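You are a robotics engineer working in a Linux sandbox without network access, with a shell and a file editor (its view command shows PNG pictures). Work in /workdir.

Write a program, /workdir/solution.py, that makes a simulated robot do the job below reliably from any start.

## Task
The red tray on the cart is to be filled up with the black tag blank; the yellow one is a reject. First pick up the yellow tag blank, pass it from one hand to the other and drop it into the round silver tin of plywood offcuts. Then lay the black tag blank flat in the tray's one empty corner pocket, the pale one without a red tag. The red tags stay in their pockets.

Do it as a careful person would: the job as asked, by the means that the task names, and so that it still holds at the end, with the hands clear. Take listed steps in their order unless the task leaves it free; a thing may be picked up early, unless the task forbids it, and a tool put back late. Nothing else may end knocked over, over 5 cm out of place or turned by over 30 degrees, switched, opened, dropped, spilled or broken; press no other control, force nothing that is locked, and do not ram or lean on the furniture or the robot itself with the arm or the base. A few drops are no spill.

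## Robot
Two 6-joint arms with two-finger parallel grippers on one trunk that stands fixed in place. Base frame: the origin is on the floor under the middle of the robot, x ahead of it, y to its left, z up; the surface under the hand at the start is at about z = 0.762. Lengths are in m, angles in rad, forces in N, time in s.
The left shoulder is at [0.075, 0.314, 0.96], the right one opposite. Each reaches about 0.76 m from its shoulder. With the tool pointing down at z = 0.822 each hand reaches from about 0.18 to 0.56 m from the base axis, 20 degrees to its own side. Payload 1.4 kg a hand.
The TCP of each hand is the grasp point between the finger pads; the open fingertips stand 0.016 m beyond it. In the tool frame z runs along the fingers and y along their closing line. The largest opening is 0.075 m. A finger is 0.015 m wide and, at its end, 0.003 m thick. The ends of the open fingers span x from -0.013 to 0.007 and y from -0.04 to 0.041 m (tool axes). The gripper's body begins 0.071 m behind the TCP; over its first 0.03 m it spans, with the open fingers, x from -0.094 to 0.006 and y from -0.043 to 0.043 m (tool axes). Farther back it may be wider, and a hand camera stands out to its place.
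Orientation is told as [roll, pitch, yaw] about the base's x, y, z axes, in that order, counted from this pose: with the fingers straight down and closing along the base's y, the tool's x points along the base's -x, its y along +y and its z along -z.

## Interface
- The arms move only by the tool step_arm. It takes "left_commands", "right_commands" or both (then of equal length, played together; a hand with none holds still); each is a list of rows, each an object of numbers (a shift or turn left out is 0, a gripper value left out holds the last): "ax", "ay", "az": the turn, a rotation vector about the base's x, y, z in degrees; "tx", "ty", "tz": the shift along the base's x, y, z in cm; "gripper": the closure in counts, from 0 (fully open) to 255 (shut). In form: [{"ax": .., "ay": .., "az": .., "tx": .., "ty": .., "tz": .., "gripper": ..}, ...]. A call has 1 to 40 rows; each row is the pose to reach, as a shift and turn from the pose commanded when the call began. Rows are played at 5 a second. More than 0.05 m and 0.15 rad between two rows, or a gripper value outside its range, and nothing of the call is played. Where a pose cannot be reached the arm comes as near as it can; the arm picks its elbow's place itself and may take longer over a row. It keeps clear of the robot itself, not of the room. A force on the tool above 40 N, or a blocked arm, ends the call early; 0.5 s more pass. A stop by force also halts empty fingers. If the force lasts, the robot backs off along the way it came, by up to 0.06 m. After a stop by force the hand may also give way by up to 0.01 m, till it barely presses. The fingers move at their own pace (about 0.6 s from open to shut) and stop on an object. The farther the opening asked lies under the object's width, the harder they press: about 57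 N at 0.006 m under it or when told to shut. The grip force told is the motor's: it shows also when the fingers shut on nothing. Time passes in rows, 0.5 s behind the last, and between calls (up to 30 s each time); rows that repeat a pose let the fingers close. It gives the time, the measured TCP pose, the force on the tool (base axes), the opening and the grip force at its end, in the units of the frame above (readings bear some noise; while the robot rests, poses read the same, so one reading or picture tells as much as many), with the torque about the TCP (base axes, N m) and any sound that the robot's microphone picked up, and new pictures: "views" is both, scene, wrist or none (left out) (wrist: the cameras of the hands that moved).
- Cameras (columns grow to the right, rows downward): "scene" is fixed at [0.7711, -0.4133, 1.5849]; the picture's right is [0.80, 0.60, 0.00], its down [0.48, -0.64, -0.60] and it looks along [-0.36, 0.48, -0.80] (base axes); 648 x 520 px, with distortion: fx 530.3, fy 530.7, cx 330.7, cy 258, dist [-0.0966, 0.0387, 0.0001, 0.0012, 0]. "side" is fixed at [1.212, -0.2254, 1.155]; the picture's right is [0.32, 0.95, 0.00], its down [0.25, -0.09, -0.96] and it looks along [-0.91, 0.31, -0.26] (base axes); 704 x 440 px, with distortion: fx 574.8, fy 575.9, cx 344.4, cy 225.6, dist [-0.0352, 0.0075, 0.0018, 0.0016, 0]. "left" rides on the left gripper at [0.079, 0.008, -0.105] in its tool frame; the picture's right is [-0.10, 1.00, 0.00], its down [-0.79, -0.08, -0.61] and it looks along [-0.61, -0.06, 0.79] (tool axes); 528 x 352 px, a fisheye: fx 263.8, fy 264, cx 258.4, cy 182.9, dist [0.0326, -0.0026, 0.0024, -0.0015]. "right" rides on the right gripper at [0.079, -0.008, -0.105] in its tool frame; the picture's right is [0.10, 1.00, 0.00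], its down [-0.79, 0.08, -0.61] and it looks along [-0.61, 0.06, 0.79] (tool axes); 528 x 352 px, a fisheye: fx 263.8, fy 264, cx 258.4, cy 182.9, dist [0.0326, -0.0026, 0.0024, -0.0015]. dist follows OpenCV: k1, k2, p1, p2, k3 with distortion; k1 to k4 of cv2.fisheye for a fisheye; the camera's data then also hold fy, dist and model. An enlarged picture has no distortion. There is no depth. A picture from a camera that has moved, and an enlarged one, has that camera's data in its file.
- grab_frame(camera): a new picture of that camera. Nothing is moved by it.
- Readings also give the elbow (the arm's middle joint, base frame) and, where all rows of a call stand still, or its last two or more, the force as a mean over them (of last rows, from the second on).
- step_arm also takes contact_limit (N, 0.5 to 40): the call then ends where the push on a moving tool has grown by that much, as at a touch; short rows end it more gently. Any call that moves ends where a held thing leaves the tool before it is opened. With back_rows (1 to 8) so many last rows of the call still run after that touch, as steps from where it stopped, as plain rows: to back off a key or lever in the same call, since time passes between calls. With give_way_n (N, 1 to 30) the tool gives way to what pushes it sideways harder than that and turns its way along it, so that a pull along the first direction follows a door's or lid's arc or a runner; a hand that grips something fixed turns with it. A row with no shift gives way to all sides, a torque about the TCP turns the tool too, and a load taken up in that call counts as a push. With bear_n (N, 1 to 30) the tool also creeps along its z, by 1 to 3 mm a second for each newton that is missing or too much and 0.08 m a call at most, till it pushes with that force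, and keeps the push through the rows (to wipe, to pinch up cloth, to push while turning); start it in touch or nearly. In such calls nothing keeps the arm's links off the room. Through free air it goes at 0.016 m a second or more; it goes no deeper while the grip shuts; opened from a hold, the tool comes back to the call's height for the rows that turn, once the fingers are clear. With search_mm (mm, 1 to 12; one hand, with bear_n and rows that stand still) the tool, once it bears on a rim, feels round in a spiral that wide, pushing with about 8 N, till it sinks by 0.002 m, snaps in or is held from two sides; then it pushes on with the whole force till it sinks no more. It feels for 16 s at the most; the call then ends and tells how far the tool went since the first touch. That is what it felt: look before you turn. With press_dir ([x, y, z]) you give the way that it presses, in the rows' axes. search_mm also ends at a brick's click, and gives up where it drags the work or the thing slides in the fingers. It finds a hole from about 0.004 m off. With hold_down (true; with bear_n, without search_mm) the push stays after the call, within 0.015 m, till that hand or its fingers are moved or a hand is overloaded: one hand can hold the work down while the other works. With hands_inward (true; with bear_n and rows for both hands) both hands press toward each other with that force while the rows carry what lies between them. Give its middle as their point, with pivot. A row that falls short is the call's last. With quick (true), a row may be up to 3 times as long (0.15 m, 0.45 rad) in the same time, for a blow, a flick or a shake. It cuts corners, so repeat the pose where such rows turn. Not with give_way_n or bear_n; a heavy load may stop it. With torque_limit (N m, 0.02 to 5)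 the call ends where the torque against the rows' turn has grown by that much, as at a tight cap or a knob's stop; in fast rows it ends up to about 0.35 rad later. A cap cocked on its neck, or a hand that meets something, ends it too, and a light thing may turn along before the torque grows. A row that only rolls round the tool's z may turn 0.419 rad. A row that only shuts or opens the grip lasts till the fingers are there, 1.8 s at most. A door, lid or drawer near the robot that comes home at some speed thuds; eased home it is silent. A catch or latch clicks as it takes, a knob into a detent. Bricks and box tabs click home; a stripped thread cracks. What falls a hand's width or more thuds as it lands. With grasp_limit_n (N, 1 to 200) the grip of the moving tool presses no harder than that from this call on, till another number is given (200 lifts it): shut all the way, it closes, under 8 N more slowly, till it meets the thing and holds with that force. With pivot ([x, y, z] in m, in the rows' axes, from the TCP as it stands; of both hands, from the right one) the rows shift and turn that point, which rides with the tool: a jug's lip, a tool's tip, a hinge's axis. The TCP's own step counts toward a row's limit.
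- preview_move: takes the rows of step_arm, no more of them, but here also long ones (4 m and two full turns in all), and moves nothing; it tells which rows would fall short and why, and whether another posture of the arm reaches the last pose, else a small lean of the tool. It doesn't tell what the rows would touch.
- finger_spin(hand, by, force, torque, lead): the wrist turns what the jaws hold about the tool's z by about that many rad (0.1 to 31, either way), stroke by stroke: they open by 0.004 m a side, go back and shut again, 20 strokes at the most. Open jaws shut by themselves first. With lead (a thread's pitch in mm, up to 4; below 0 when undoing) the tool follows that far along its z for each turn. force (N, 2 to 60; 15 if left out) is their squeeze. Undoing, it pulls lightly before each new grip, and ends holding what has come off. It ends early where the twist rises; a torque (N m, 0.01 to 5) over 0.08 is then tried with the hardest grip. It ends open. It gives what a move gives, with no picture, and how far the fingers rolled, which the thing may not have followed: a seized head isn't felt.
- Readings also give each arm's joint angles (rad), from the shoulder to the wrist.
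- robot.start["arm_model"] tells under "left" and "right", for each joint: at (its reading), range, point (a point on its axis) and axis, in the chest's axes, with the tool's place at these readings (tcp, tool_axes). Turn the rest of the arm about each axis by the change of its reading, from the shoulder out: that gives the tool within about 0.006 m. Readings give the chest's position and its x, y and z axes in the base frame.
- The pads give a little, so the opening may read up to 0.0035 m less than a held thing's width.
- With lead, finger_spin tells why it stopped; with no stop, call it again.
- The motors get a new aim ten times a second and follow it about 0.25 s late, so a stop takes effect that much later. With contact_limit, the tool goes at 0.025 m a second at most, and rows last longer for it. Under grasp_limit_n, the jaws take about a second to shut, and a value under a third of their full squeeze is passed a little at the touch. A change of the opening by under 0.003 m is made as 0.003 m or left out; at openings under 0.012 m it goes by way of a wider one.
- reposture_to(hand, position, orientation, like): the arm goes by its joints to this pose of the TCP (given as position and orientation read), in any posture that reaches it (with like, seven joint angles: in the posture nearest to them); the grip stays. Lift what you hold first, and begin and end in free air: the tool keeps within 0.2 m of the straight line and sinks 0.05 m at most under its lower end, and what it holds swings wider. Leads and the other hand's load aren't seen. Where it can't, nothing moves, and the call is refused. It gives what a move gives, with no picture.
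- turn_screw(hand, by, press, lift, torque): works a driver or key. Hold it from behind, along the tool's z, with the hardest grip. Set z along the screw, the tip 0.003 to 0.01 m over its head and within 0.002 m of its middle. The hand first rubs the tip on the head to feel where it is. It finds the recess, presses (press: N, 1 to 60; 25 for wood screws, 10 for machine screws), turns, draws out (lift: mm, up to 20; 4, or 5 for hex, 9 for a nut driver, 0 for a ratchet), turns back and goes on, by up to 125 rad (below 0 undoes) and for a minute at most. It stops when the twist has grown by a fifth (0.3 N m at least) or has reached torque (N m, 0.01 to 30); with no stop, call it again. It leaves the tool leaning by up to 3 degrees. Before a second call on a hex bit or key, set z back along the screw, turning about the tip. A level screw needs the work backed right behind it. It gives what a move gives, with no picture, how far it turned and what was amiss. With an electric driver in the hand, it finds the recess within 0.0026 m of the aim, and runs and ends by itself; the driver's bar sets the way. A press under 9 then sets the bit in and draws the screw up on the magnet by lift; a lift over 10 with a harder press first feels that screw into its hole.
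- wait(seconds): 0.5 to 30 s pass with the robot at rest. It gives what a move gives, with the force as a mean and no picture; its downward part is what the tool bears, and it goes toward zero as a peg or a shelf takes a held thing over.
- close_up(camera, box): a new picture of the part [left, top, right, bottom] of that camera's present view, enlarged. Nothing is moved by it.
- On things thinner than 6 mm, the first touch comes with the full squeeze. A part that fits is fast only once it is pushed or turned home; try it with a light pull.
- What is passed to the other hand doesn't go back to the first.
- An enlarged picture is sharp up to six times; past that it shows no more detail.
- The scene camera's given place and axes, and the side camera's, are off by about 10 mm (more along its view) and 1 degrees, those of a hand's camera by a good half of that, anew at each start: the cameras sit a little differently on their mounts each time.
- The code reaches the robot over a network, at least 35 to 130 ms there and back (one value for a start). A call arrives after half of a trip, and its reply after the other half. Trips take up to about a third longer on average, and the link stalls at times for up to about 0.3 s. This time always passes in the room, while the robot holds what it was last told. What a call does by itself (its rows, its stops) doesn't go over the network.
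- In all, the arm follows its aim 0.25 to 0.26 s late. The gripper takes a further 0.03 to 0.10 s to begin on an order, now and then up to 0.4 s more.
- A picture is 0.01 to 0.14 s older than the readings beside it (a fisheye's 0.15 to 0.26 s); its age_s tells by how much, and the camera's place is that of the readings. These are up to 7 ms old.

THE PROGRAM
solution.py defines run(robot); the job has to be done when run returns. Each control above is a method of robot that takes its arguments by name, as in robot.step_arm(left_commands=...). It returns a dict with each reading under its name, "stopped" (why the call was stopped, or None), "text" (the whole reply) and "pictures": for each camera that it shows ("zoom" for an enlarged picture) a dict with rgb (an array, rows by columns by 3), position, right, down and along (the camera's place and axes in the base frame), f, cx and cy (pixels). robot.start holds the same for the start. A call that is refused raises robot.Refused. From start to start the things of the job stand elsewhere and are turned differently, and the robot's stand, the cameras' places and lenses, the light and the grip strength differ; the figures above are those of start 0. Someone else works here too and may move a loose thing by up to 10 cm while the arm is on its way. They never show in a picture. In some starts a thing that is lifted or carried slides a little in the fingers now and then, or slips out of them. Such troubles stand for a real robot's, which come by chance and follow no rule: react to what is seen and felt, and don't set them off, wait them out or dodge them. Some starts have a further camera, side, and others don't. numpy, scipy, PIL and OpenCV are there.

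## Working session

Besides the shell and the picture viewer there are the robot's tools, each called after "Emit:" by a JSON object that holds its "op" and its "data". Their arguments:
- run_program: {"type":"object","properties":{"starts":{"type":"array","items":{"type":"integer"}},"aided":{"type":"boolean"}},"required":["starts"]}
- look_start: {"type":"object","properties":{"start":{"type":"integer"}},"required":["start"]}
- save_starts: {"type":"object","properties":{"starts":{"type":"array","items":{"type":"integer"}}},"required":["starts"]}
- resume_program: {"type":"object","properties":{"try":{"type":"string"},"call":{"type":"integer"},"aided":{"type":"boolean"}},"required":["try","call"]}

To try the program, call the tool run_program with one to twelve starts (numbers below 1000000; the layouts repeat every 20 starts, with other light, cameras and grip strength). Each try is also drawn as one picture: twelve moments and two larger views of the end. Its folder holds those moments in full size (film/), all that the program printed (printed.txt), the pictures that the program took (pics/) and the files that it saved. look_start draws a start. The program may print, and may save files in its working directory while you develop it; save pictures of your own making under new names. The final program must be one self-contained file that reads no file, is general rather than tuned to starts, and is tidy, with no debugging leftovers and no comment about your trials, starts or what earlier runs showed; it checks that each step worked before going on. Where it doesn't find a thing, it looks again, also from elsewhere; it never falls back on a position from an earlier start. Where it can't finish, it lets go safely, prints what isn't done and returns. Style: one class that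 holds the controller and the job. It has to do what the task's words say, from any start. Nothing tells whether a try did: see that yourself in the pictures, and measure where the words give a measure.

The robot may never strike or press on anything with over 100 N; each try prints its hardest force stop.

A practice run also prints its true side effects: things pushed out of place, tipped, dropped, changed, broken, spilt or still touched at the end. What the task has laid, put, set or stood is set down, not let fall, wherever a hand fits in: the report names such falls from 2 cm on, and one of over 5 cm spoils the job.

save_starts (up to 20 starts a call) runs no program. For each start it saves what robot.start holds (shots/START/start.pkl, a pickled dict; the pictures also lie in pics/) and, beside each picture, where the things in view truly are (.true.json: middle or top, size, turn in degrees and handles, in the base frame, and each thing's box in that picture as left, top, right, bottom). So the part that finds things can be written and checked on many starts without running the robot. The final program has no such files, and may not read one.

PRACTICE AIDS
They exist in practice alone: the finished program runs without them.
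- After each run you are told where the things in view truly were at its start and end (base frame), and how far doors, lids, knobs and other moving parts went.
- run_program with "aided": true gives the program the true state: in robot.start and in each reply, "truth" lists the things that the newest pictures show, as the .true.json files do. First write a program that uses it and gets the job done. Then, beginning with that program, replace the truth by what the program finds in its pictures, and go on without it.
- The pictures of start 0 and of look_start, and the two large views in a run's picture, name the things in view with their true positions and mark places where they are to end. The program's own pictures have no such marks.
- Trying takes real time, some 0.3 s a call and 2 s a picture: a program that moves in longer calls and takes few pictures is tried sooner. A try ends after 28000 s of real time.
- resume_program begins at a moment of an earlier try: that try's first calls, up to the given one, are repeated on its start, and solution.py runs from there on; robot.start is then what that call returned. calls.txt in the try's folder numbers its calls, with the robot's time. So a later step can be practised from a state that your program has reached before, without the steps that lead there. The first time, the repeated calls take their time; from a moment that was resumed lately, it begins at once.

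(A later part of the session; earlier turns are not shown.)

```bash
cd /workdir/dev; cat p1_geom.py
```

```text
"""Yellow tag blank: hand to hand and into the tin. Black tag blank: into the tray's empty pocket.

The arms' readings are off by millimetres and degrees, so the fixed cameras only show where to go.
All fine work is steered by the hand cameras: what such a camera sees is kept in the base frame as
that hand reads it, and is measured again as the hand comes nearer.
"""
import cv2
import numpy as np
from scipy.ndimage import map_coordinates
from scipy.spatial.transform import Rotation

def DBG(*a, **k): pass
HANDS = ("left", "right")
SIDE = {"left": 1, "right": -1}
JOINTS = [0, 1, 3, 4, 5, 6]             # the entries of a joint reading that move
X, Y, Z = np.eye(3)
DOWN = np.diag([-1.0, 1.0, -1.0])       # tool axes at zero roll, pitch and yaw

# Sizes in metres. The frame of a tag or of the tray lies in its top face, with x along its length.
TOP = 0.762
TAG_L, TAG_W, TAG_T = 0.074, 0.046, 0.003
TRAY_L, TRAY_W, TRAY_T = 0.345, 0.257, 0.007
POCKET_L, POCKET_W = 0.077, 0.049
POCKETS = [(x, y) for x in (-0.124, -0.0413, 0.0413, 0.124) for y in (-0.0935, -0.0385, 0.0385, 0.0935)]
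CORNERS = [(x, y) for x in (-0.124, 0.124) for y in (-0.0935, 0.0935)]
BEVEL = 0.0003                          # the bare rim round a tag's coloured face
TIN_R, TIN_H = 0.06, 0.07
OPENING = 0.075
TIP_Z, TIP_FRONT, TIP_BACK = 0.016, 0.006, -0.004    # the flat end of a finger, in the tool frame
CARRY = 0.013                           # how high a tag is lifted at first, and the black one carried
LEANS = np.radians([0, 5, -5, 10, -10, 15, -15, 20, -20, 25, -25, 30])


# ---------------------------------------------------------------- geometry

def rot(vector):
    angle = np.linalg.norm(vector)
    if angle < 1e-12:
        return np.eye(3)
    x, y, z = np.asarray(vector) / angle
    k = np.array([[0, -z, y], [z, 0, -x], [-y, x, 0]])
    return np.eye(3) + np.sin(angle) * k + (1 - np.cos(angle)) * k @ k


def rotvec(matrix):
    return Rotation.from_matrix(matrix).as_rotvec()


def frame(origin=(0, 0, 0), axes=None):
    pose = np.eye(4)
    pose[:3, 3] = origin
    if axes is not None:
        pose[:3, :3] = axes
    return pose


def lying(x, y, z, yaw=0.0):
    return frame((x, y, z), rot(Z * yaw))


def inv(pose):
    return frame(-pose[:3, :3].T @ pose[:3, 3], pose[:3, :3].T)


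def apply(pose, points):
    return np.asarray(points) @ pose[:3, :3].T + pose[:3, 3]


def unit(vector):
    return vector / np.linalg.norm(vector)


def heading(pose):
    return np.arctan2(pose[1, 0], pose[0, 0])


def gap(start, end):
    """The shift and the turn, in base axes, that lead from one pose to another."""
    return end[:3, 3] - start[:3, 3], rotvec(end[:3, :3] @ start[:3, :3].T)


def moved(pose, shift=(0, 0, 0), turn=(0, 0, 0)):
    return frame(pose[:3, 3] + shift, rot(turn) @ pose[:3, :3])


def outline(length, width, centre=(0, 0), z=0.0):
    corners = np.array([[-1, -1], [1, -1], [1, 1], [-1, 1]]) * [length / 2, width / 2] + centre
    return np.c_[corners, np.full(4, z)]


def edge_points(polygons, step=0.003):
    """Points along level polygons, and the normals that point to the right of each side."""
    points, normals = [], []
    for corners in polygons:
        for a, b in zip(corners, np.roll(corners, -1, axis=0)):
            length, along = np.linalg.norm(b - a), unit(b - a)
            spots = np.linspace(0.002, length - 0.002, max(2, int(length / step)))
            points.append(a + spots[:, None] * along)
            normals.append(np.tile(np.cross(along, Z), (len(spots), 1)))
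    return np.vstack(points), np.vstack(normals)


TAG_EDGES = edge_points([outline(TAG_L - 2 * BEVEL, TAG_W - 2 * BEVEL)], 0.001)
TRAY_EDGES = edge_points([outline(TRAY_L, TRAY_W)]
                         + [outline(POCKET_L, POCKET_W, centre)[::-1] for centre in POCKETS])


# ---------------------------------------------------------------- pictures
# A view is a picture's dict with "pose" (camera to base) and "free" (pixels not hidden by the hand).

def camera_pose(picture):
    u, _, v = np.linalg.svd(np.c_[picture["right"], picture["down"], picture["along"]])
    return frame(picture["position"], u @ v)


def project(view, points):
    """The pixels of points given in the base frame; far outside for points behind the camera."""
    local = apply(inv(view["pose"]), points)
    depth = np.maximum(local[..., 2], 1e-4)
    x, y = local[..., 0] / depth, local[..., 1] / depth
    if "dist" in view:
        k, r = view["dist"], np.hypot(x, y) + 1e-9
        if view["model"] == "fisheye":
            t = np.arctan(r)
            scale = t * (1 + k[0] * t**2 + k[1] * t**4 + k[2] * t**6 + k[3] * t**8) / r
        else:
            r2 = np.minimum(r, 1.0) ** 2
            scale = 1 + k[0] * r2 + k[1] * r2**2
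        x, y = x * scale, y * scale
    pixels = np.stack([x * view["f"] + view["cx"], y * view.get("fy", view["f"]) + view["cy"]], -1)
    return np.where(local[..., 2:] > 0.01, pixels, -1e4)


def sample(image, pixels, outside=0.0):
    return map_coordinates(image, [pixels[..., 1], pixels[..., 0]], order=1, cval=outside)


def plan_view(view, plane, half, step):
    """The picture laid onto a plane: colours, which cells are seen, and each cell's place."""
    xs, ys = (np.arange(-h, h + step / 2, step) for h in np.broadcast_to(half, 2))
    grid = np.stack(np.meshgrid(xs, ys, [0.0]), -1)[:, :, 0]
    pixels = project(view, apply(plane, grid)).astype(np.float32)
    colours = cv2.remap(cv2.GaussianBlur(view["rgb"], (0, 0), 0.7), pixels, None, cv2.INTER_LINEAR)
    seen = cv2.remap(view["free"], pixels, None, cv2.INTER_NEAREST) > 0.5
    return colours.astype(np.float32), seen, grid


def redness(rgb):
    return rgb[..., 0].astype(np.float32) - rgb[..., 1]


def yellowness(rgb):
    return np.minimum(rgb[..., 0], rgb[..., 1]).astype(np.float32) - rgb[..., 2]


def darkness(rgb):
    return -80 * np.log(rgb[..., 0].astype(np.float32) + 30)


def is_yellow(rgb):
    top = rgb[..., :2].max(-1).astype(np.float32)
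    return (yellowness(rgb) > 0.1 * top + 8) & (np.abs(redness(rgb)) < 0.75 * yellowness(rgb))


def is_red(rgb):
    excess = rgb[..., 0].astype(np.float32) - 1.1 * rgb[..., 1:].max(-1)
    return np.clip((excess - 12) / 30, 0, 1) * (yellowness(rgb) < 0.4 * redness(rgb))


def stencil(shapes, yaw, step):
    """An image of turned rectangles, given as (corners, value), with its origin in the middle."""
    turned = [(corners @ rot(Z * yaw).T / step, value) for corners, value in shapes]
    half = np.ceil(np.max([np.abs(corners[:, :2]).max(0) for corners, _ in turned], 0)).astype(int)
    image = np.zeros((2 * half[1] + 1, 2 * half[0] + 1), np.float32)
    for corners, value in turned:
        cv2.fillConvexPoly(image, np.round((corners[:, :2] + half) * 16).astype(np.int32), value, shift=4)
    return image


def correlate(image, kernel):
    return cv2.filter2D(image.astype(np.float32), -1, kernel, borderType=cv2.BORDER_CONSTANT)


def best_place(score, yaws, plane, grid):
    """The pose on a plane where score(yaw), an image over the grid, is highest, and that score."""
    best = (-np.inf, None)
    for yaw in yaws:
        scores = score(yaw)
        cell = np.unravel_index(scores.argmax(), scores.shape)
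        if scores[cell] > best[0]:
            best = (float(scores[cell]), plane @ lying(*grid[cell], yaw))
    return best[1], best[0]


def spot_tag(view, colour, plane, half):
    """The rough pose of the tag of that colour on a plane, or None."""
    step = 0.002
    rgb, seen, grid = plan_view(view, plane, half, step)
    if colour == "yellow":
        inside = outside = is_yellow(rgb).astype(np.float32)
    else:
        level = rgb.max(-1)
        around = cv2.medianBlur(level.clip(0, 255).astype(np.uint8), 75) + 1.0
        inside = outside = np.clip((0.9 - level / around) / 0.25, 0, 1) * (1 - is_red(rgb))

    def score(yaw):
        body = stencil([(outline(TAG_L - 0.004, TAG_W - 0.004), 1)], yaw, step)
        ring = stencil([(outline(TAG_L + 0.028, TAG_W + 0.028), 1),
                        (outline(TAG_L + 0.008, TAG_W + 0.008), 0)], yaw, step)
        return (correlate(seen * (0.5 * inside + 0.5 * (2 * inside - 1).clip(max=0)), body) * 2 / body.sum()
                - correlate(seen * outside, ring) * 1.5 / ring.sum())

    pose, value = best_place(score, np.radians(np.arange(0, 180, 4)), plane, grid)
    return pose if value > 0.4 else None


def spot_tray(view, plane, half, yaws, empty=None):
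    """The rough pose of the tray on a plane, or None."""
    step = 0.003
    rgb, seen, grid = plan_view(view, plane, half, step)
    red = is_red(rgb)
    shapes = [(outline(TRAY_L + 0.06, TRAY_W + 0.06), -1), (outline(TRAY_L, TRAY_W), 1)]
    if empty is not None:
        shapes.append((outline(POCKET_L, POCKET_W, empty), -1))
    evidence = seen * (red - 0.25)
    pose, value = best_place(lambda yaw: correlate(evidence, stencil(shapes, yaw, step)), yaws, plane, grid)
    return pose if value * step**2 > 0.1 * TRAY_L * TRAY_W else None


def paleness(view, tray, centre):
    """How much of a pocket shows a pale floor."""
    rgb, seen, _ = plan_view(view, tray @ frame((*centre, 0)), (0.028, 0.015), 0.002)
    return float(np.mean(seen * (1 - is_red(rgb)) * np.clip(rgb.min(-1) / 160, 0, 1)))


def ring_support(view, plane, half, step):
    """For each cell of a plane, how well the picture's edges follow the tin's circle round it."""
    rgb, seen, grid = plan_view(view, plane, half, step)
    seen = cv2.erode(seen.astype(np.uint8), np.ones((5, 5), np.uint8))
    grey = np.log(rgb.mean(-1) + 20)
    gx, gy = (cv2.Sobel(grey, cv2.CV_32F, *order) / 8 for order in ((1, 0), (0, 1)))
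    size = np.hypot(gx, gy) + 1e-6
    weight = seen * np.minimum(size / 0.04, 1) / size**2
    u, v = np.meshgrid(*[np.arange(-0.07, 0.0701, step)] * 2)
    ring, angle = np.exp(-0.5 * ((np.hypot(u, v) - TIN_R) / 0.002) ** 2), np.arctan2(v, u)
    support = (correlate(weight * (gx**2 - gy**2), ring * np.cos(2 * angle))
               + correlate(weight * 2 * gx * gy, ring * np.sin(2 * angle)))
    return support / ring.sum(), rgb, grid


def tin_match(view, centre, half):
    """The best place for a ring over a ring with plywood colours seen through it, and its score."""
    step, half, rim_plane = 0.002, np.add(half, TIN_R), frame(centre)
    rim, rgb, grid = ring_support(view, rim_plane, half, step)
    foot = cv2.dilate(ring_support(view, moved(rim_plane, -Z * TIN_H), half, step)[0], np.ones((7, 7)))
    wood = (rgb[..., 0] - rgb[..., 2] > 0.2 * rgb[..., 0] + 4) & (yellowness(rgb) > 0.6 * redness(rgb))
    share = cv2.blur(wood.astype(np.float32), (45, 45))
    score = rim * (0.6 + 0.8 * np.clip(foot, 0, 0.5)) * (0.6 + 0.4 * np.minimum(share / 0.04, 1))
    cell = np.unravel_index(score.argmax(), score.shape)
    return grid[cell] + rim_plane[:3, 3], score[cell]


def spot_tin(view, centre, half, heights=(0.0,)):
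    """The middle of the tin's rim, or None."""
    rim, score = max((tin_match(view, np.add(centre, Z * up), half) for up in heights), key=lambda match: match[1])
    DBG("  tin", rim, score, view=view, points=[rim + TIN_R * rot(Z * a) @ X for a in np.arange(0, 6.28, .1)])
    return rim if score > 0.36 else None


def white_gains(rgb):
    """The factors that make the picture's grey things grey."""
    pixels = rgb.reshape(-1, 3).astype(np.float32)
    top = pixels.max(1)
    grey = pixels[(top > 70) & (top < 245) & (pixels.min(1) > 0.6 * top)]
    if len(grey) < 500:
        return np.ones(3)
    return 1 / np.median(grey / grey.mean(1, keepdims=True), 0)


def find_edges(view, image, pose, edges, reach, least):
    """Where the image falls off most steeply, outwards, within reach of each of a model's edge points."""
    points, normals = edges
    pixels = project(view, apply(pose, points))
    along = project(view, apply(pose, points + 1e-4 * np.cross(normals, Z))) - pixels
    outward = project(view, apply(pose, points + 1e-4 * normals)) - pixels
    across = np.c_[along[:, 1], -along[:, 0]] / (np.linalg.norm(along, axis=1, keepdims=True) + 1e-12)
    scale = (across * outward).sum(1) * 1e4
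    across, scale = across * np.sign(scale)[:, None], np.abs(scale)
    shown = sample(view["free"], pixels) > 0.99
    if not shown.any():
        return shown, shown, pixels, across, scale
    span = np.clip(reach * scale, 2, 90)[:, None]
    steps = np.arange(-int(span[shown].max()) - 2.0, int(span[shown].max()) + 3)
    profile = sample(image, pixels[:, None] + steps[:, None] * across[:, None], np.nan)
    fall, steps = np.nan_to_num(profile[:, :-2] - profile[:, 2:]), steps[1:-1]
    merit = fall * (1 - 0.6 * (steps / span) ** 2) * (np.abs(steps) <= span)
    merit = merit[:, 1:-1] * (fall[:, 1:-1] >= np.maximum(fall[:, :-2], fall[:, 2:]))
    rows, peak = np.arange(len(points)), merit.argmax(1) + 1
    a, b, c = (fall[rows, peak + k] for k in (-1, 0, 1))
    offset = steps[peak] + np.clip(0.5 * (a - c) / np.minimum(a - 2 * b + c, -1e-6), -1, 1)
    found = pixels + offset[:, None] * across
    good = shown & (merit.max(1) > least) & (sample(view["free"], found) > 0.99)
    return shown, good, found, across, scale


def fit_edges(view, image, pose, edges, reaches, slack, least=6.0):
    """Moves a model until its edges lie on those of the image.

    slack tells how far the given pose may be off: along and about its own three axes. Returns the
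    new pose, and which edge points are in sight and which of them lie on an edge.
    """
    image = cv2.GaussianBlur(image, (0, 0), 0.8)
    start, change, stiffness = pose, np.zeros(6), 1 / np.square(slack)

    def posed(twist):
        return start @ frame(twist[:3], rot(twist[3:]))

    for reach in reaches:
        shown, good, found, across, scale = find_edges(view, image, posed(change), edges, reach, least)
        if good.sum() < 20:
            return pose, shown, good & False

        def misses(twist):
            pixels = project(view, apply(posed(twist), edges[0][good]))
            return ((pixels - found[good]) * across[good]).sum(1)

        width = max(1.0, 0.5 * reach * np.median(scale[good]))
        miss = misses(change)
        slope = np.array([(misses(change + nudge) - miss) / 1e-5 for nudge in np.eye(6) * 1e-5]).T
        for _ in range(4):
            weight = 0.1 / (1 + (miss / width) ** 2) ** 2
            step = np.linalg.solve(slope.T @ (slope * weight[:, None]) + np.diag(stiffness),
                                   -slope.T @ (weight * miss) - stiffness * change)
            change, miss = change + step, miss + slope @ step
    good[good] = np.abs(miss) < np.maximum(1.0, 0.0004 * scale[good])
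    return posed(change), shown, good


def fit_tag(view, colour, guess, slack=(0.02, 0.02, 0.02, 0.1, 0.1, 0.2), reach=0.008):
    """The exact pose of a tag that is near a guess, or None."""
    image = yellowness(view["rgb"]) if colour == "yellow" else darkness(view["rgb"])
    reaches = (reach, reach / 2, 0.002, 0.001, 0.001)
    pose, shown, good = fit_edges(view, image, guess, TAG_EDGES, reaches, slack, 3.0)
    sides = [TAG_EDGES[1] @ normal > 0.5 for normal in (X, Y, -X, -Y)]
    fair = good.sum() > 0.6 * shown.sum() and all(good[side].sum() > 8 for side in sides)
    DBG("  tag", colour, shown.sum(), [int(good[side].sum()) for side in sides], fair, view=view, tag=pose)
    return pose if fair else None


def fit_tray(view, guess, rough):
    """The exact pose of the tray, or None. A rough guess is tried with several shifts."""
    image, slack = redness(view["rgb"]), (0.02, 0.02, 0.02, 0.1, 0.1, 0.1)
    starts = [guess]
    if rough:
        solid = cv2.morphologyEx(image, cv2.MORPH_CLOSE, np.ones((11, 11)))
        rim = edge_points([outline(TRAY_L, TRAY_W)])
        middle = fit_edges(view, solid, guess, rim, (0.02, 0.012, 0.006), slack)[0]
        starts = [start @ frame((x, y, 0)) for start in (middle, guess)
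                  for x in (0, -0.006, 0.006) for y in (0, -0.006, 0.006)]
    fits = [fit_edges(view, image, start, TRAY_EDGES, (0.004, 0.003, 0.002, 0.001, 0.001), slack) for start in starts]
    pose, shown, good = max(fits, key=lambda fit: fit[2].sum())
    ways = [np.abs(TRAY_EDGES[1] @ normal) > 0.5 for normal in (X, Y)]
    fair = all(good[way].sum() > max(25, 0.35 * shown[way].sum()) for way in ways)
    DBG("  tray", [(int(good[way].sum()), int(shown[way].sum())) for way in ways], fair, [int(f[2].sum()) for f in fits] if rough else "", view=view, tray=pose)
    return pose if fair else None


def same_way(pose, like):
    """The pose, or its twin after half a turn, whichever points more like another one."""
    return pose if pose[:3, 0] @ like[:3, 0] >= 0 else pose @ lying(0, 0, 0, np.pi)


def finger_end(view, other, near):
    """The pixel of a fingertip's front corner: what is dark near there, but not in the other view."""
    pixel = project(view, near)
    upward = unit(project(view, near + 0.001 * view["tool"][:3, 0]) - pixel)
    size = view["f"] / 0.14
    here, there = (cv2.GaussianBlur(v["rgb"][..., 0].astype(np.float32), (0, 0), 0.8) for v in (view, other))
    sideways, up = np.meshgrid(np.arange(-0.016 * size, 0.016 * size, 0.5),
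                               np.arange(-0.022 * size, 0.016 * size, 0.5))
    pixels = pixel + up[..., None] * upward + sideways[..., None] * [upward[1], -upward[0]]
    dark = sample(here, pixels, 255) < 0.66 * sample(there, pixels)
    count, labels, stats, _ = cv2.connectedComponentsWithStats(dark.astype(np.uint8))
    if count < 2:
        return None
    finger = labels == 1 + stats[1:, cv2.CC_STAT_AREA].argmax()
    end = up[finger].max()
    middle = sideways[finger & (up > end - 0.0006 * size)].mean()
    return pixel + end * upward + middle * np.array([upward[1], -upward[0]])


def sight_line(view, pixel):
    """The direction, in the base frame, of a pixel of an enlarged picture."""
    return view["pose"][:3, :3] @ unit(np.r_[(pixel - (view["cx"], view["cy"])) / view["f"], 1])


def hand_parts(opening):
    """Convex parts that cover the fingers and the gripper's body, in the tool frame."""
    inner = opening / 2
    tip = [(x, inner + y, TIP_Z) for x in (TIP_BACK, TIP_FRONT) for y in (0, 0.003)]
    knuckle = [(x, inner + y, -0.008) for x in (-0.026, 0.008) for y in (0, 0.009)]
    root = [(x, inner + y, -0.04) for x in (-0.065, 0.01) for y in (0, 0.026)]
    slide = [(x, inner + y, -0.06) for x in (-0.094, 0.01) for y in (0, 0.03)]
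    body = [(x, y, z) for x in (-0.094, -0.02) for y in (-0.06, 0.06) for z in (-0.09, -0.044)]
    finger = [np.array(part) for part in (tip + knuckle, knuckle + root, root + slide)]
    return finger + [part * (1, -1, 1) for part in finger] + [np.array(body)]
```

```bash
cd /workdir/dev; cat p3_job.py
```

```text
def grasp_pose(tag, side, lean):
    """The tool pose that takes a lying tag by its long edges, with the fingertips level with its foot.

    side (1 or -1) tells over which end the camera stands; a lean above zero lowers the camera.
    """
    axes = np.diag([side, -side, -1.0]) @ rot(-Y * lean)
    corner = np.array([np.interp(lean, (-0.05, 0.05), (TIP_BACK, TIP_FRONT)), 0, TIP_Z])
    return tag @ frame(-Z * TAG_T - axes @ corner, axes)


def pinch_pose(tag, side):
    """The tool pose that pinches the faces of a tag's front end; side (1 or -1) is the camera's side."""
    return tag @ frame((TAG_L / 2 + TIP_Z - 0.02, 0.003 * side, -TAG_T / 2), np.c_[Y * side, -Z * side, -X])


def pinch_view(tag, side):
    """A pose short of the pinch from which the hand's camera sees the tag's top face."""
    return pinch_pose(tag @ frame((0.08, 0, 0.025), rot(-Y * 0.4)), side)


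class Trouble(Exception):
    """A step that did not work, and why."""


class TagJob:
    """The controller of both arms and the job."""

    def __init__(self, robot):
        self.robot = robot
        self.state = robot.start
        self.lenses = robot.start["pictures"]
        self.gains = {name: white_gains(picture["rgb"]) for name, picture in self.lenses.items()}
        self.aim = {hand: self.tool(hand) for hand in HANDS}
        self.mount = {hand: inv(self.tool(hand)) @ camera_pose(self.lenses[hand]) for hand in HANDS}
        self.mount_error = {hand: np.eye(4) for hand in HANDS}
        self.chain = {hand: self.read_chain(hand) for hand in HANDS}

    # ------------------------------------------------------------ readings and kinematics

    def tool(self, hand):
        axes = Rotation.from_euler("xyz", self.state[hand + "_orientation"]).as_matrix() @ DOWN
        return frame(self.state[hand + "_position"], axes)

    def joints(self, hand):
        return np.array(self.state[hand + "_joint angles"])[JOINTS]

    def opening(self, hand):
        return self.state[hand + "_grip_width"]

    def read_chain(self, hand):
        model = self.robot.start["arm_model"][hand]
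        chest = frame(self.state["chest position"], np.transpose(self.state["chest axes"]))
        chain = {key: np.array(model[key])[JOINTS] for key in ("at", "range", "point", "axis")}
        chain["point"] = apply(chest, chain["point"])
        chain["axis"] = np.array([unit(chest[:3, :3] @ axis) for axis in chain["axis"]])
        chain["tool"] = chest @ frame(model["tcp"], Rotation.from_matrix(np.transpose(model["tool_axes"])).as_matrix())
        return chain

    def forward(self, hand, joints):
        """The tool pose at these joint angles, and how each joint shifts and turns it."""
        chain, link, points, axes = self.chain[hand], np.eye(4), [], []
        for point, axis, angle in zip(chain["point"], chain["axis"], joints - chain["at"]):
            points.append(apply(link, point))
            axes.append(link[:3, :3] @ axis)
            turn = rot(axis * angle)
            link = link @ frame(point - turn @ point, turn)
        pose = link @ chain["tool"]
        return pose, np.vstack([np.cross(axes, pose[:3, 3] - points).T, np.transpose(axes)])

    def inverse(self, hand, pose, seed=None):
        """Joint angles for a tool pose, and how far they stay from the limits (below 0: out of reach)."""
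        chain = self.chain[hand]
        if seed is None:
            offset = pose[:3, 3] - chain["point"][0]
            seed = np.array([np.arctan2(offset[1], offset[0]) * chain["axis"][0][2], 0.7, 1.2, 1.0, 1.57, 0])
            seed[5] = rotvec(self.forward(hand, seed)[0][:3, :3].T @ pose[:3, :3])[2] * chain["axis"][5] @ chain["tool"][:3, 2]
        joints, weights = seed.copy(), np.repeat([1, 0.2], 3)
        for _ in range(30):
            reached, slopes = self.forward(hand, joints)
            miss, slopes = np.concatenate(gap(reached, pose)) * weights, slopes * weights[:, None]
            if np.linalg.norm(miss) < 2e-5:
                room = np.minimum(joints - chain["range"][:, 0], chain["range"][:, 1] - joints)
                return joints, min(room.min(), 0.5 * (joints[2] - 0.15))
            step = np.linalg.solve(slopes.T @ slopes + 1e-5 * np.eye(6), slopes.T @ miss)
            joints += step * min(1, 0.4 / np.abs(step).max())
            joints[2] = max(joints[2], 0.05)
        return joints, -1.0

    def room(self, hand, *poses):
        return min(self.inverse(hand, pose)[1] for pose in poses)

    # ------------------------------------------------------------ motion

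    def play(self, paths, grips=None, **options):
        """Sends lists of tool poses, one a row, for one or both hands. Returns why it stopped, or None."""
        count = max(map(len, paths.values()))
        for first in range(0, count, 40):
            commands, ends = {}, {}
            for hand, path in paths.items():
                rows = commands[hand + "_commands"] = []
                for index in range(first, min(first + 40, count)):
                    ends[hand] = path[min(index, len(path) - 1)]
                    shift, turn = gap(self.aim[hand], ends[hand])
                    values = np.r_[shift * 100, np.degrees(turn)].tolist()
                    rows.append(dict(zip(("tx", "ty", "tz", "ax", "ay", "az"), values)))
                    if grips and hand in grips:
                        rows[-1]["gripper"] = round(255 * (1 - grips[hand] / OPENING))
            self.state = self.robot.step_arm(**commands, **options)
            if self.state["stopped"]:
                self.aim.update({hand: self.tool(hand) for hand in paths})
                return self.state["stopped"]
            self.aim.update(ends)
        return None

    def grip(self, hand, opening, rows=5, **options):
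        return self.play({hand: [self.aim[hand]] * rows}, {hand: opening}, **options)

    def straight(self, start, end, step=0.02):
        shift, turn = gap(start, end)
        count = int(max(np.linalg.norm(shift) / step, np.linalg.norm(turn) / 0.1)) + 1
        return [moved(start, shift * k, turn * k) for k in np.arange(1, count + 1) / count]

    def swing(self, hand, pose):
        """A path on which all joints turn evenly, easing in and out."""
        start, _ = self.inverse(hand, self.aim[hand], self.joints(hand))
        end, room = self.inverse(hand, pose)
        if room < 0:
            raise Trouble(f"a pose is out of the {hand} hand's reach")
        coarse = [self.forward(hand, start + (end - start) * k)[0] for k in np.linspace(0, 1, 11)]
        steps = np.array([np.linalg.norm(gap(a, b), axis=1) for a, b in zip(coarse, coarse[1:])])
        count = int((10 * steps.max(0) / (0.028, 0.09)).max()) + 2
        eased = 0.5 - 0.5 * np.cos(np.pi * np.arange(1, count + 1) / count)
        return [self.forward(hand, start + (end - start) * k)[0] for k in eased]

    def travel(self, **poses):
        return self.play({hand: self.swing(hand, pose) for hand, pose in poses.items()})

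    def reach(self, hand, pose, within=0.002, tries=4, step=0.02):
        """Goes straight to a pose and pushes on till the readings, which trail the aim, are there."""
        stopped = self.play({hand: self.straight(self.aim[hand], pose, step)})
        for _ in range(tries):
            shift, turn = gap(self.tool(hand), pose)
            if stopped or max(np.linalg.norm(shift), 0.1 * np.linalg.norm(turn)) < within:
                break
            stopped = self.play({hand: self.straight(self.aim[hand], moved(self.aim[hand], shift, turn), step)})
        return stopped

    # ------------------------------------------------------------ cameras

    def view(self, camera, picture):
        """A picture with its colours balanced, its camera's pose put right and the own hand masked."""
        view = dict(picture, pose=camera_pose(picture), free=np.ones(picture["rgb"].shape[:2], np.float32),
                    rgb=(picture["rgb"] * self.gains[camera]).astype(np.float32))
        if camera in HANDS:
            view["tool"] = view["pose"] @ inv(self.mount[camera])
            view["pose"] = view["tool"] @ self.mount_error[camera] @ self.mount[camera]
            for part in hand_parts(self.opening(camera)):
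                self.hide(view, apply(view["tool"], part))
        return view

    @staticmethod
    def hide(view, points):
        pixels = project(view, points)
        hull = cv2.convexHull(pixels[pixels[:, 0] > -1e4].clip(-5000, 5000).astype(np.int32))
        if hull is not None:
            cv2.fillConvexPoly(view["free"], hull, 0)
            cv2.polylines(view["free"], [hull], True, 0, 2 + int(view["f"] / 150))

    def look(self, camera):
        return self.view(camera, self.robot.grab_frame(camera=camera)["pictures"][camera])

    def look_at(self, hand, points):
        """An enlarged picture from a hand's camera that takes in these points."""
        lens = dict(self.lenses[hand], pose=self.tool(hand) @ self.mount_error[hand] @ self.mount[hand])
        height, width = lens["rgb"].shape[:2]
        pixels = project(lens, points)
        low = np.clip(pixels.min(0), (90, 10), (width - 150, height - 70))
        high = np.clip(pixels.max(0), low + 50, (width - 90, height - 10))
        box = np.r_[low, high].round().astype(int).tolist()
        return self.view(hand, self.robot.close_up(camera=hand, box=box)["pictures"]["zoom"])

    def calibrate(self, hand):
        """Finds where a hand's camera truly sits, from its fingertips when shut and when open."""
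        window = apply(self.tool(hand), outline(0.03, 0.1, z=TIP_Z))
        self.grip(hand, 0)
        shut = self.look_at(hand, window)
        self.grip(hand, OPENING)
        wide = self.look_at(hand, window)
        half = self.opening(hand) / 2 + 0.00165
        tips = np.array([(TIP_FRONT, y, TIP_Z) for y in (-half, 0, half)])
        pairs = ((wide, shut), (shut, wide), (wide, shut))
        pixels = [finger_end(*pair, apply(pair[0]["tool"], tip)) for pair, tip in zip(pairs, tips)]
        if any(pixel is None for pixel in pixels):
            return False
        lines = np.array([view["tool"][:3, :3].T @ sight_line(view, pixel) for (view, _), pixel in zip(pairs, pixels)])
        eye = (self.mount_error[hand] @ self.mount[hand])[:3, 3]
        system = np.vstack([np.c_[np.cross(line, np.eye(3)).T, np.cross(line, np.cross(lines[1], tip - tips[1]))]
                            for line, tip in zip(lines, tips)])
        wanted = np.concatenate([np.cross(line, tip - eye) for line, tip in zip(lines, tips)])
        answer = np.linalg.lstsq(system, wanted, rcond=None)[0]
        residue = np.abs(system @ answer - wanted).max()
        DBG("calib", hand, answer[:3] * 1000, np.degrees(answer[3]), residue * 1000, views=(shut, wide), pixels=pixels)
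        if residue > 0.0005 or np.linalg.norm(answer[:3]) > 0.02 or abs(answer[3]) > 0.04:
            return False
        turn = rot(lines[1] * answer[3])
        self.mount_error[hand] = frame(eye + answer[:3] - turn @ eye, turn) @ self.mount_error[hand]
        return True
```

```bash
cd /workdir/dev; cat p4_task.py; cat dbg.py; cat build.sh; cat show.py; cat d.sh; cat t1.py
```

```text
    # ------------------------------------------------------------ finding things

    def rest_pose(self, hand):
        return frame((0.3, 0.36 * SIDE[hand], 1.0), DOWN)

    def rise(self, hand, height=0.88):
        """Lifts a hand straight up, as far towards this height as it reaches."""
        start = self.tool(hand)
        for share in (1.0, 0.7, 0.4):
            pose = moved(start, Z * share * (height - start[2, 3]))
            if height > start[2, 3] and self.inverse(hand, pose, self.joints(hand))[1] > 0:
                return self.play({hand: self.straight(self.aim[hand], pose)})
        return None

    def park(self, *hands):
        for hand in hands:
            self.rise(hand)
        self.travel(**{hand: self.rest_pose(hand) for hand in hands})

    def outlooks(self, hands):
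        """Views of the cart from ever more places: the fixed cameras, then these hands' cameras."""
        for camera in ("scene", "side"):
            if camera in self.lenses:
                yield self.look(camera)
        for y in (0.33, 0.14, 0.48):
            for hand in hands:
                self.rise(hand)
                self.travel(**{hand: frame((0.36, y * SIDE[hand], 0.98), rot(-Y * 0.3) @ DOWN)})
                view = self.look(hand)
                self.park(hand)
                yield view

    def find_tray(self, hands):
        """The tray's rough pose, and which of its corner pockets is the empty one."""
        for view in self.outlooks(hands):
            tray = spot_tray(view, lying(0.5, 0, TOP + TRAY_T), (0.4, 0.8), np.radians(np.arange(0, 180, 3)))
            if tray is not None:
                pale = np.array([paleness(view, tray, corner) for corner in CORNERS])
                if pale.max() > 0.5 and np.sort(pale)[-2] < 0.4 * pale.max():
                    return tray, CORNERS[pale.argmax()]
        raise Trouble("the tray's empty pocket was not found")

    def tin_sightings(self, hands):
        for view in self.outlooks(hands):
            rim = spot_tin(view, (0.47, 0, TOP + TIN_H), (0.25, 0.7))
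            if rim is not None:
                yield rim

    def tag_sightings(self, colour, hands):
        for view in self.outlooks(hands):
            if colour == "black":
                tag = spot_tag(view, colour, self.tray @ frame(Z * TAG_T), (0.3, 0.26))
            else:
                tag = spot_tag(view, colour, lying(0.47, 0, TOP + TAG_T), (0.3, 0.8))
            DBG("sighting", colour, None if tag is None else tag[:3, 3], view=view, tag=tag)
            if tag is not None:
                yield tag

    def see_tag(self, hand, colour, guess):
        """Measures a tag that should be where it was last seen."""
        return fit_tag(self.look_at(hand, apply(guess, outline(TAG_L + 0.03, TAG_W + 0.04))), colour, guess)

    def seek_tag(self, hand, colour, guess):
        """Measures a tag that may lie a hand's width from the guess."""
        view = self.look_at(hand, apply(guess, outline(0.24, 0.24)))
        tag = spot_tag(view, colour, guess, 0.18)
        if tag is None:
            DBG("  none", view=view)
            return None
        tag = same_way(tag, guess)
        exact = fit_tag(view, colour, tag)
        return tag if exact is None else exact

    def prepare(self):
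        """Gets an overview, and calibrates both hand cameras over a part of the cart that is bright."""
        self.tray, self.corner = self.find_tray(HANDS)
        self.tin = next(self.tin_sightings(HANDS), None)
        if self.tin is None:
            raise Trouble("the tin was not found")
        self.park(*HANDS)
        for hand in HANDS:
            spots = [np.array((x, y * SIDE[hand], 0.95)) for y in (0.32, 0.2, 0.44, 0.1) for x in (0.38, 0.33)]
            spots.sort(key=lambda spot: np.linalg.norm((spot + 0.1 * X - self.tin)[:2]) < 0.18)
            for spot in spots:
                self.travel(**{hand: frame(spot, DOWN)})
                if self.calibrate(hand):
                    break
            else:
                raise Trouble(f"the {hand} camera does not show the fingertips clearly")
            self.park(hand)

    # ------------------------------------------------------------ picking a tag up

    def choose_grasp(self, hands, tag, goal=None):
        """The hand, side and lean that reach a tag, and its goal if there is one, most easily."""
        options = []
        for hand in hands:
            for side in (1, -1):
                for lean in LEANS:
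                    poses = [grasp_pose(tag, side, lean)]
                    room = self.room(hand, poses[0], moved(poses[0], Z * 0.04))
                    if goal is not None and room > 0:
                        ends = [grasp_pose(goal, way, lean) for way in (1, -1)]
                        room = min(room, max(self.room(hand, end, moved(end, Z * 0.03)) for end in ends))
                    if room > 0.03:
                        options.append((abs(lean) + 3 * max(0, 0.15 - room) - 0.05 * room, hand, side, lean))
                    if room > 0.15:
                        break
        return min(options)[1:] if options else None

    def hover(self, hand, pose, height):
        """Travels to a pose above the given one, drawn back towards the shoulder as far as is needed."""
        inward = unit((self.chain[hand]["point"][0] - pose[:3, 3]) * (1, 1, 0))
        for back in np.arange(0, 0.13, 0.02):
            above = moved(pose, Z * height + inward * back)
            if self.room(hand, above) > 0.05:
                break
        self.travel(**{hand: above})

    def lowest_tip(self, hand, surface):
        """How high the lowest fingertip stands over a plane."""
        tips = [(x, y * self.opening(hand) / 2, TIP_Z) for x in (TIP_BACK, TIP_FRONT) for y in (-1, 1)]
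        return apply(inv(surface) @ self.tool(hand), tips)[:, 2]

    def take(self, hand, colour, tag, side, lean):
        """Comes down on a tag, measuring it again at each stage, and grips it. Returns its pose in the tool."""
        for height, opening in ((0.04, OPENING), (0.016, OPENING), (0.005, 0.062)):
            if abs(opening - self.opening(hand)) > 0.003:
                self.grip(hand, opening, 2)
            if self.reach(hand, moved(grasp_pose(tag, side, lean), Z * height), 0.002 + 0.05 * height):
                return None
            tag = self.see_tag(hand, colour, tag)
            if tag is None:
                return None
        pressed = 0
        for _ in range(8):
            shift, turn = gap(self.tool(hand), grasp_pose(tag, side, lean))
            DBG("down", shift * 1000, np.degrees(turn), self.lowest_tip(hand, tag) * 1000 + 3, self.state[hand + "_wrist_force"])
            if np.linalg.norm(shift[:2]) > 0.008:
                return None
            if shift[2] > -0.0004 or pressed == 2:
                break
            self.play({hand: self.straight(self.aim[hand], moved(self.aim[hand], shift - Z * 0.001), 0.004)})
            tag = self.see_tag(hand, colour, tag)
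            if tag is None:
                return None
            left = gap(self.tool(hand), grasp_pose(tag, side, lean))[0][2]
            pressed = pressed + 1 if left - shift[2] < 0.0002 and left > -0.0025 else 0
        self.play({hand: [moved(self.aim[hand], -Z * 0.002)]})
        self.grip(hand, 0, 6)
        if not self.holds_edges(hand):
            return None
        tag = self.see_tag(hand, colour, tag)
        if tag is None:
            return None
        DBG("gripped", self.opening(hand), self.lowest_tip(hand, tag) * 1000 + 3, self.state[hand + "_wrist_force"])
        held = inv(self.tool(hand)) @ tag
        self.aim_at_rest(hand)
        self.reach(hand, moved(self.tool(hand), Z * CARRY), 0.004, step=0.01)
        return self.in_hand(hand, colour, held)

    def aim_at_rest(self, hand):
        pass

    def holds_edges(self, hand):
        return abs(self.opening(hand) - TAG_W + 0.001) < 0.004

    def in_hand(self, hand, colour, held):
        """Measures anew how a tag sits between the fingers; None if it is not there."""
        if not self.holds_edges(hand):
            return None
        tag = self.see_tag(hand, colour, self.tool(hand) @ held)
        return None if tag is None else inv(self.tool(hand)) @ tag

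    def pick(self, colour, hands, goal=None):
        """Finds a tag and lifts it with one of these hands. Returns the hand and the tag's pose in its tool."""
        for tag in self.tag_sightings(colour, hands):
            hand = None
            for _ in range(4):
                choice = self.choose_grasp(hands, tag, goal)
                if choice is None:
                    break
                if hand not in (None, choice[0]):
                    self.park(hand)
                hand = choice[0]
                self.hover(hand, grasp_pose(tag, *choice[1:]), 0.1)
                tag = self.seek_tag(hand, colour, tag)
                if tag is None:
                    break
                choice = self.choose_grasp([hand], tag, goal)
                DBG("choice", choice)
                if choice is None:
                    continue
                self.hover(hand, grasp_pose(tag, *choice[1:]), 0.06)
                held = self.take(hand, colour, tag, *choice[1:])
                if held is not None:
                    return hand, held
                self.grip(hand, OPENING)
                self.rise(hand, 0.85)
            if hand is not None:
                self.park(hand)
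        raise Trouble(f"the {colour} tag blank could not be picked up")

    # ------------------------------------------------------------ the yellow tag

    def choose_meeting(self, giver, taker, held):
        """Where the tag is passed: its free end rises towards the taker, low over the cart, away from the tin."""
        options = []
        for x in (0.44, 0.4):
            for y in np.arange(-0.15, 0.21, 0.05):
                base = self.chain[taker]["point"][0]
                for swing in (0, -0.3, 0.3):
                    yaw = np.arctan2(base[1] - y, base[0] - x) + swing
                    tag = lying(x, y, 0.88, yaw) @ frame(axes=rot(-Y * 0.75))
                    room = self.room(giver, tag @ inv(held))
                    for side in (1, -1) if room > 0 else ():
                        both = min(room, self.room(taker, pinch_pose(tag, side), pinch_view(tag, side)))
                        clear = np.linalg.norm((tag[:3, 3] - self.tin)[:2])
                        if both > 0.05:
                            options.append((min(both, 0.3) - 5 * max(0, 0.2 - clear) + x - 0.2 * abs(y), len(options), tag, side))
        if not options:
            raise Trouble("the hands cannot meet")
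        return max(options)[2:]

    def hand_over(self, giver, taker, held):
        """The taker pinches the faces of the tag's free end. Returns the tag's pose in its tool, or None."""
        held = same_way(held, np.eye(4))
        tag, side = self.choose_meeting(giver, taker, held)
        DBG("meeting", tag[:3, 3], np.degrees(heading(tag)), side)
        self.rise(giver, 0.86)
        self.grip(taker, 0.04, 1)
        self.travel(**{giver: tag @ inv(held)})
        self.reach(giver, tag @ inv(held), 0.004)
        held = self.in_hand(giver, "yellow", held)
        if held is None:
            return None
        tag = self.tool(giver) @ held
        self.travel(**{taker: pinch_view(tag @ frame(X * 0.05), side)})
        self.reach(taker, pinch_view(tag, side), 0.004)
        view = self.look_at(taker, apply(tag, outline(0.13, 0.12)))
        rough = spot_tag(view, "yellow", tag, 0.1)
        DBG("rough", view=view, tag=rough)
        seen = fit_tag(view, "yellow", same_way(rough, tag))
        DBG("offset", gap(tag, seen)[0] * 1000, np.degrees(gap(tag, seen)[1]))
        DBG(self.reach(taker, pinch_pose(seen @ frame(X * 0.045), side), 0.003))
        DBG("standoff", view=self.look_at(taker, apply(seen, outline(0.1, 0.1))), tag=seen)
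        DBG(self.reach(taker, pinch_pose(seen, side), 0.002, step=0.012))
        DBG("in", view=self.look_at(taker, apply(seen, outline(0.1, 0.1))), tag=seen)
        DBG("in", view=self.look('scene'))
        before = {hand: self.tool(hand) for hand in HANDS}
        self.grip(taker, 0, 6)
        DBG("pinched", self.opening(taker), self.opening(giver), [gap(before[h], self.tool(h))[0] * 1000 for h in HANDS], view=self.look(giver))
        self.grip(giver, OPENING)
        self.reach(giver, self.tool(giver) @ frame(-Z * 0.06), tries=0)
        self.park(giver)
        DBG("after", self.opening(taker), view=self.look_at(taker, apply(seen, outline(0.1, 0.1))))
        return inv(pinch_pose(np.eye(4), side))

    def drop_pose(self, hand, held, rim):
        """The tool pose that lets the tag go low in the middle of the tin."""
        outward = (rim - self.chain[hand]["point"][0])[:2]
        options = []
        for lean in (0.5, 0.3, 0.7):
            for roll in (np.pi / 2, -np.pi / 2):
                axes = rot(Z * np.arctan2(outward[1], outward[0])) @ rot(-Y * lean) @ rot(Z * roll) @ DOWN
                corners = apply(frame(axes=axes) @ held, outline(TAG_L, TAG_W))
                origin = rim - corners.mean(0)
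                origin[2] = rim[2] - TIN_H + 0.022 - corners[:, 2].min()
                pose = frame(origin, axes)
                joints, room = self.inverse(hand, pose)
                if min(room, self.room(hand, moved(pose, Z * 0.07))) > 0.05:
                    options.append((abs(lean - 0.5) + 0.2 * abs(joints[5] - self.joints(hand)[5]), len(options), pose))
        if not options:
            raise Trouble("the tin is out of reach")
        return min(options)[2]

    def drop_in_tin(self, hand, held):
        rim = self.tin
        self.rise(hand, 0.93)
        for height in (0.12, 0.07):
            self.hover(hand, self.drop_pose(hand, held, rim), height)
            view = self.look_at(hand, apply(frame(rim), outline(0.24, 0.24)))
            rim = spot_tin(view, rim, 0.16, np.arange(-0.018, 0.02, 0.006))
        DBG(self.reach(hand, self.drop_pose(hand, held, rim), 0.004, step=0.012))
        DBG("low", self.opening(hand), view=self.look(hand))
        self.grip(hand, 0.02)
        self.rise(hand, 0.93)
        DBG("dropped", view=self.look_at(hand, apply(frame(rim), outline(0.2, 0.2))))
        self.grip(hand, OPENING, 1)
        self.park(hand)

    # ------------------------------------------------------------ the black tag

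    def see_both(self, hand, tray, tag, rough=False):
        """Measures the tray and the black tag in one picture; either may come out as None."""
        pocket = tray @ frame((*self.corner, 0))
        view = self.look_at(hand, np.vstack([apply(pose, outline(0.16, 0.15)) for pose in (pocket, tag)]))
        found = fit_tag(view, "black", tag)
        self.hide(view, apply(tag if found is None else found, outline(TAG_L + 0.006, TAG_W + 0.004)))
        if rough:
            guess = spot_tray(view, tray, (0.24, 0.2), np.radians(np.arange(-15, 16, 1.5)), self.corner)
            tray = tray if guess is None else guess
        return fit_tray(view, tray, rough), found

    def lay_in_pocket(self, hand, held):
        tray, tag = self.see_both(hand, self.tray, self.tool(hand) @ held, True)
        DBG("tray err", gap(self.tray, tray)[0] * 1000, np.degrees(gap(self.tray, tray)[1]))
        pocket = same_way(tray @ frame((*self.corner, 0)), tag)
        self.reach(hand, pocket @ frame(Z * (CARRY + TAG_T)) @ inv(held), 0.003)
        for step in range(25):
            tray, tag = self.see_both(hand, tray, self.tool(hand) @ held)
            pocket = same_way(tray @ frame((*self.corner, 0)), tag)
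            held = inv(self.tool(hand)) @ tag
            corners = apply(inv(pocket) @ tag, outline(TAG_L, TAG_W, z=-TAG_T))
            margin = ((POCKET_L / 2, POCKET_W / 2) - np.abs(corners[:, :2])).min()
            goal = pocket @ frame(Z * (TAG_T + (0.005 if step == 0 else 0.0015)))
            shift, turn = gap(tag, goal)
            DBG("servo", shift * 1000, np.degrees(turn), "margin", margin * 1000, "h", corners[:, 2] * 1000, self.lowest_tip(hand, tray) * 1000, self.state[hand + "_wrist_force"])
            if margin > 0.0007 and corners[:, 2].max() < 0.004:
                break
            shift, turn = gap(self.tool(hand), goal @ inv(held))
            self.play({hand: self.straight(self.aim[hand], moved(self.aim[hand], 0.8 * shift, 0.8 * turn))})
        self.grip(hand, 0.056, 3)
        self.reach(hand, moved(self.tool(hand), Z * 0.02), tries=0)
        self.grip(hand, OPENING, 2)
        tray, tag = self.see_both(hand, tray, pocket)
        pocket = same_way(tray @ frame((*self.corner, 0)), tag)
        DBG("laid", apply(inv(pocket) @ tag, outline(TAG_L, TAG_W)).ravel() * 1000)
        self.park(hand)

    def run(self):
        self.prepare()
        giver, held = self.pick("yellow", HANDS)
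        taker = HANDS[1 - HANDS.index(giver)]
        held = self.hand_over(giver, taker, held)
        self.drop_in_tin(taker, held)
        hand, held = self.pick("black", HANDS, self.tray @ frame((*self.corner, TAG_T)))
        self.lay_in_pocket(hand, held)


def run(robot):
    TagJob(robot).run()


# ---- development trailer
import pickle as _pk, sys as _sys
np.set_printoptions(precision=2, suppress=True, linewidth=200)
_LOG = []
_R = {}
def _slim(o):
    if isinstance(o, dict) and 'rgb' in o:
        return {k: (np.clip(v, 0, 255).astype(np.uint8) if k in ('rgb', 'free') else v) for k, v in o.items()}
    if isinstance(o, (tuple, list)): return [_slim(v) for v in o]
    return o
def DBG(*a, **k):
    job = _R.get('job')
    t = job.state['time_s'] if job else 0
    print(f'[{t:.0f}|{len(_LOG)}]', *[np.round(v, 3) if isinstance(v, (float, np.floating)) else v for v in a])
    _LOG.append((a, {n: _slim(v) for n, v in k.items()}, {n: v for n, v in job.state.items() if n not in ('pictures', 'arm_model')} if job else None))
_init = TagJob.__init__
def _i2(self, robot):
    _init(self, robot); _R['job'] = self
TagJob.__init__ = _i2
_run = run
def run(robot):
    import io, contextlib, traceback
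    with open('dbg.txt', 'w') as f, contextlib.redirect_stdout(f):
        try: _run(robot)
        except Exception: traceback.print_exc(file=f)
        finally:
            j = _R['job']; _pk.dump((_LOG, j.mount_error, j.mount, j.gains), open('log.pkl', 'wb'))
    print(''.join(open('dbg.txt').readlines()[-2:])[-400:])
#!/bin/bash
# build.sh exp -> p1+p3+exp+dbg ; build.sh -> p1+p3+p4+dbg
cd /workdir/dev
if [ "$1" = "" ]; then cat p1_geom.py p3_job.py p4_task.py dbg.py > ../solution.py; else cat p1_geom.py p3_job.py "$@" dbg.py > ../solution.py; fi
python3 -m py_compile ../solution.py
import sys,pickle
from p1_geom import *
def img(v,k):
    im=v['rgb'][:,:,::-1].copy()
    if 'free' in v:
        c,_=cv2.findContours((v['free']==0).astype(np.uint8),cv2.RETR_LIST,cv2.CHAIN_APPROX_SIMPLE);cv2.drawContours(im,c,-1,(255,128,0),1)
    def dots(P,col):
        for u in project(v,P):
            if np.abs(u).max()<3000: cv2.circle(im,tuple(int(x*16) for x in u),10,col,-1,cv2.LINE_AA,4)
    if k.get('tag') is not None: dots(apply(k['tag'],TAG_EDGES[0][::4]),(255,0,255))
    if k.get('tray') is not None: dots(apply(k['tray'],TRAY_EDGES[0][::2]),(0,255,0))
    if k.get('points') is not None: dots(np.array(k['points']),(0,255,255))
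    for p in k.get('pixels',[]):
        if p is not None: cv2.circle(im,tuple(int(x*16) for x in p),24,(0,255,0),-1,cv2.LINE_AA,4)
    return im
def tile(ims,w=3,size=528):
    ims=[cv2.resize(i,None,fx=size/max(i.shape),fy=size/max(i.shape),interpolation=cv2.INTER_AREA) for i in ims]
    ims=[np.pad(i,((0,size-i.shape[0]),(0,size-i.shape[1]),(0,0))) for i in ims]
    w=min(w,len(ims))
    while len(ims)%w: ims.append(ims[0]*0)
    return np.vstack([np.hstack(ims[i:i+w]) for i in range(0,len(ims),w)])
if __name__=='__main__':
    ims=[];size=528;w=3
    for a in sys.argv[1:]:
        if a.startswith('s='): size=int(a[2:]);w=1600//size;continue
        run,idx=a.split(':');L=pickle.load(open(f'/workdir/runs/{run}/log.pkl','rb'))[0]
        for i in idx.split(','):
            _,k,_=L[int(i)]
            for v in ([k['view']] if 'view' in k else k['views']):
                im=img(v,k);cv2.putText(im,f'{run[4:]}:{i}',(5,20),0,0.6,(0,255,255),2);ims.append(im)
    cv2.imwrite('/workdir/dev/v.png',tile(ims,w,size))
#!/bin/bash
cat /workdir/runs/$1/dbg.txt | sed 's/  */ /g; s/\[ /[/g; s/np.float64//g; s/array//g' | cut -c1-${2:-200}
from p1_geom import *
import pickle,json,glob,time,sys
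np.set_printoptions(precision=3,suppress=True,linewidth=200)
def things(s):
    T={}
    for f in glob.glob(f'/workdir/shots/{s}/pics/*.true.json'):
        for t in json.load(open(f))['things']: T[t['name']]=t
    return T
def mkview(p): return dict(p,rgb=p['rgb'].astype(np.float32)*white_gains(p['rgb']).astype(np.float32),pose=camera_pose(p),free=np.ones(p['rgb'].shape[:2],np.float32))
def e(p,c,yaw=None):
    if p is None: return 'None'
    return f'{np.round((p[:2,3]-c[:2])*1000)} {(np.degrees(heading(p))-yaw+90)%180-90:.0f}'
if __name__=='__main__':
  for cam in sys.argv[1].split(','):
    for s in range(int(sys.argv[2]),int(sys.argv[3])):
        d=pickle.load(open(f'/workdir/shots/{s}/start.pkl','rb'));T=things(s);t0=time.time()
        if cam not in d['pictures']: continue
        v=mkview(d['pictures'][cam])
        y=spot_tag(v,'yellow',lying(0.47,0,TOP+TAG_T),(0.3,0.8))
        tr=spot_tray(v,lying(0.5,0,TOP+TRAY_T),(0.4,0.8),np.radians(np.arange(0,180,3)))
        b=spot_tag(v,'black',tr@frame(Z*.003),(0.26,0.22)) if tr is not None else None
        import p1_geom;sc=[];p1_geom.DBG=lambda *a:sc.extend(a);tin=spot_tin(v,(0.47,0),(0.25,0.7))
        print(s,cam,'Y',e(y,T['yellow tag blank']['centre'],T['yellow tag blank']['yaw']),'T',e(tr,np.array(T['red tray corner pocket']['top'])+[.094,.124,0],90),np.round([paleness(v,tr,c) for c in CORNERS],2) if tr is not None else '','B',e(b,T['black tag blank']['centre'],90),'tin',None if tin is None else np.round((tin-T['offcut tin']['centre'])[:2]*1000),np.round(sc,2),f'{time.time()-t0:.1f}s')
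```

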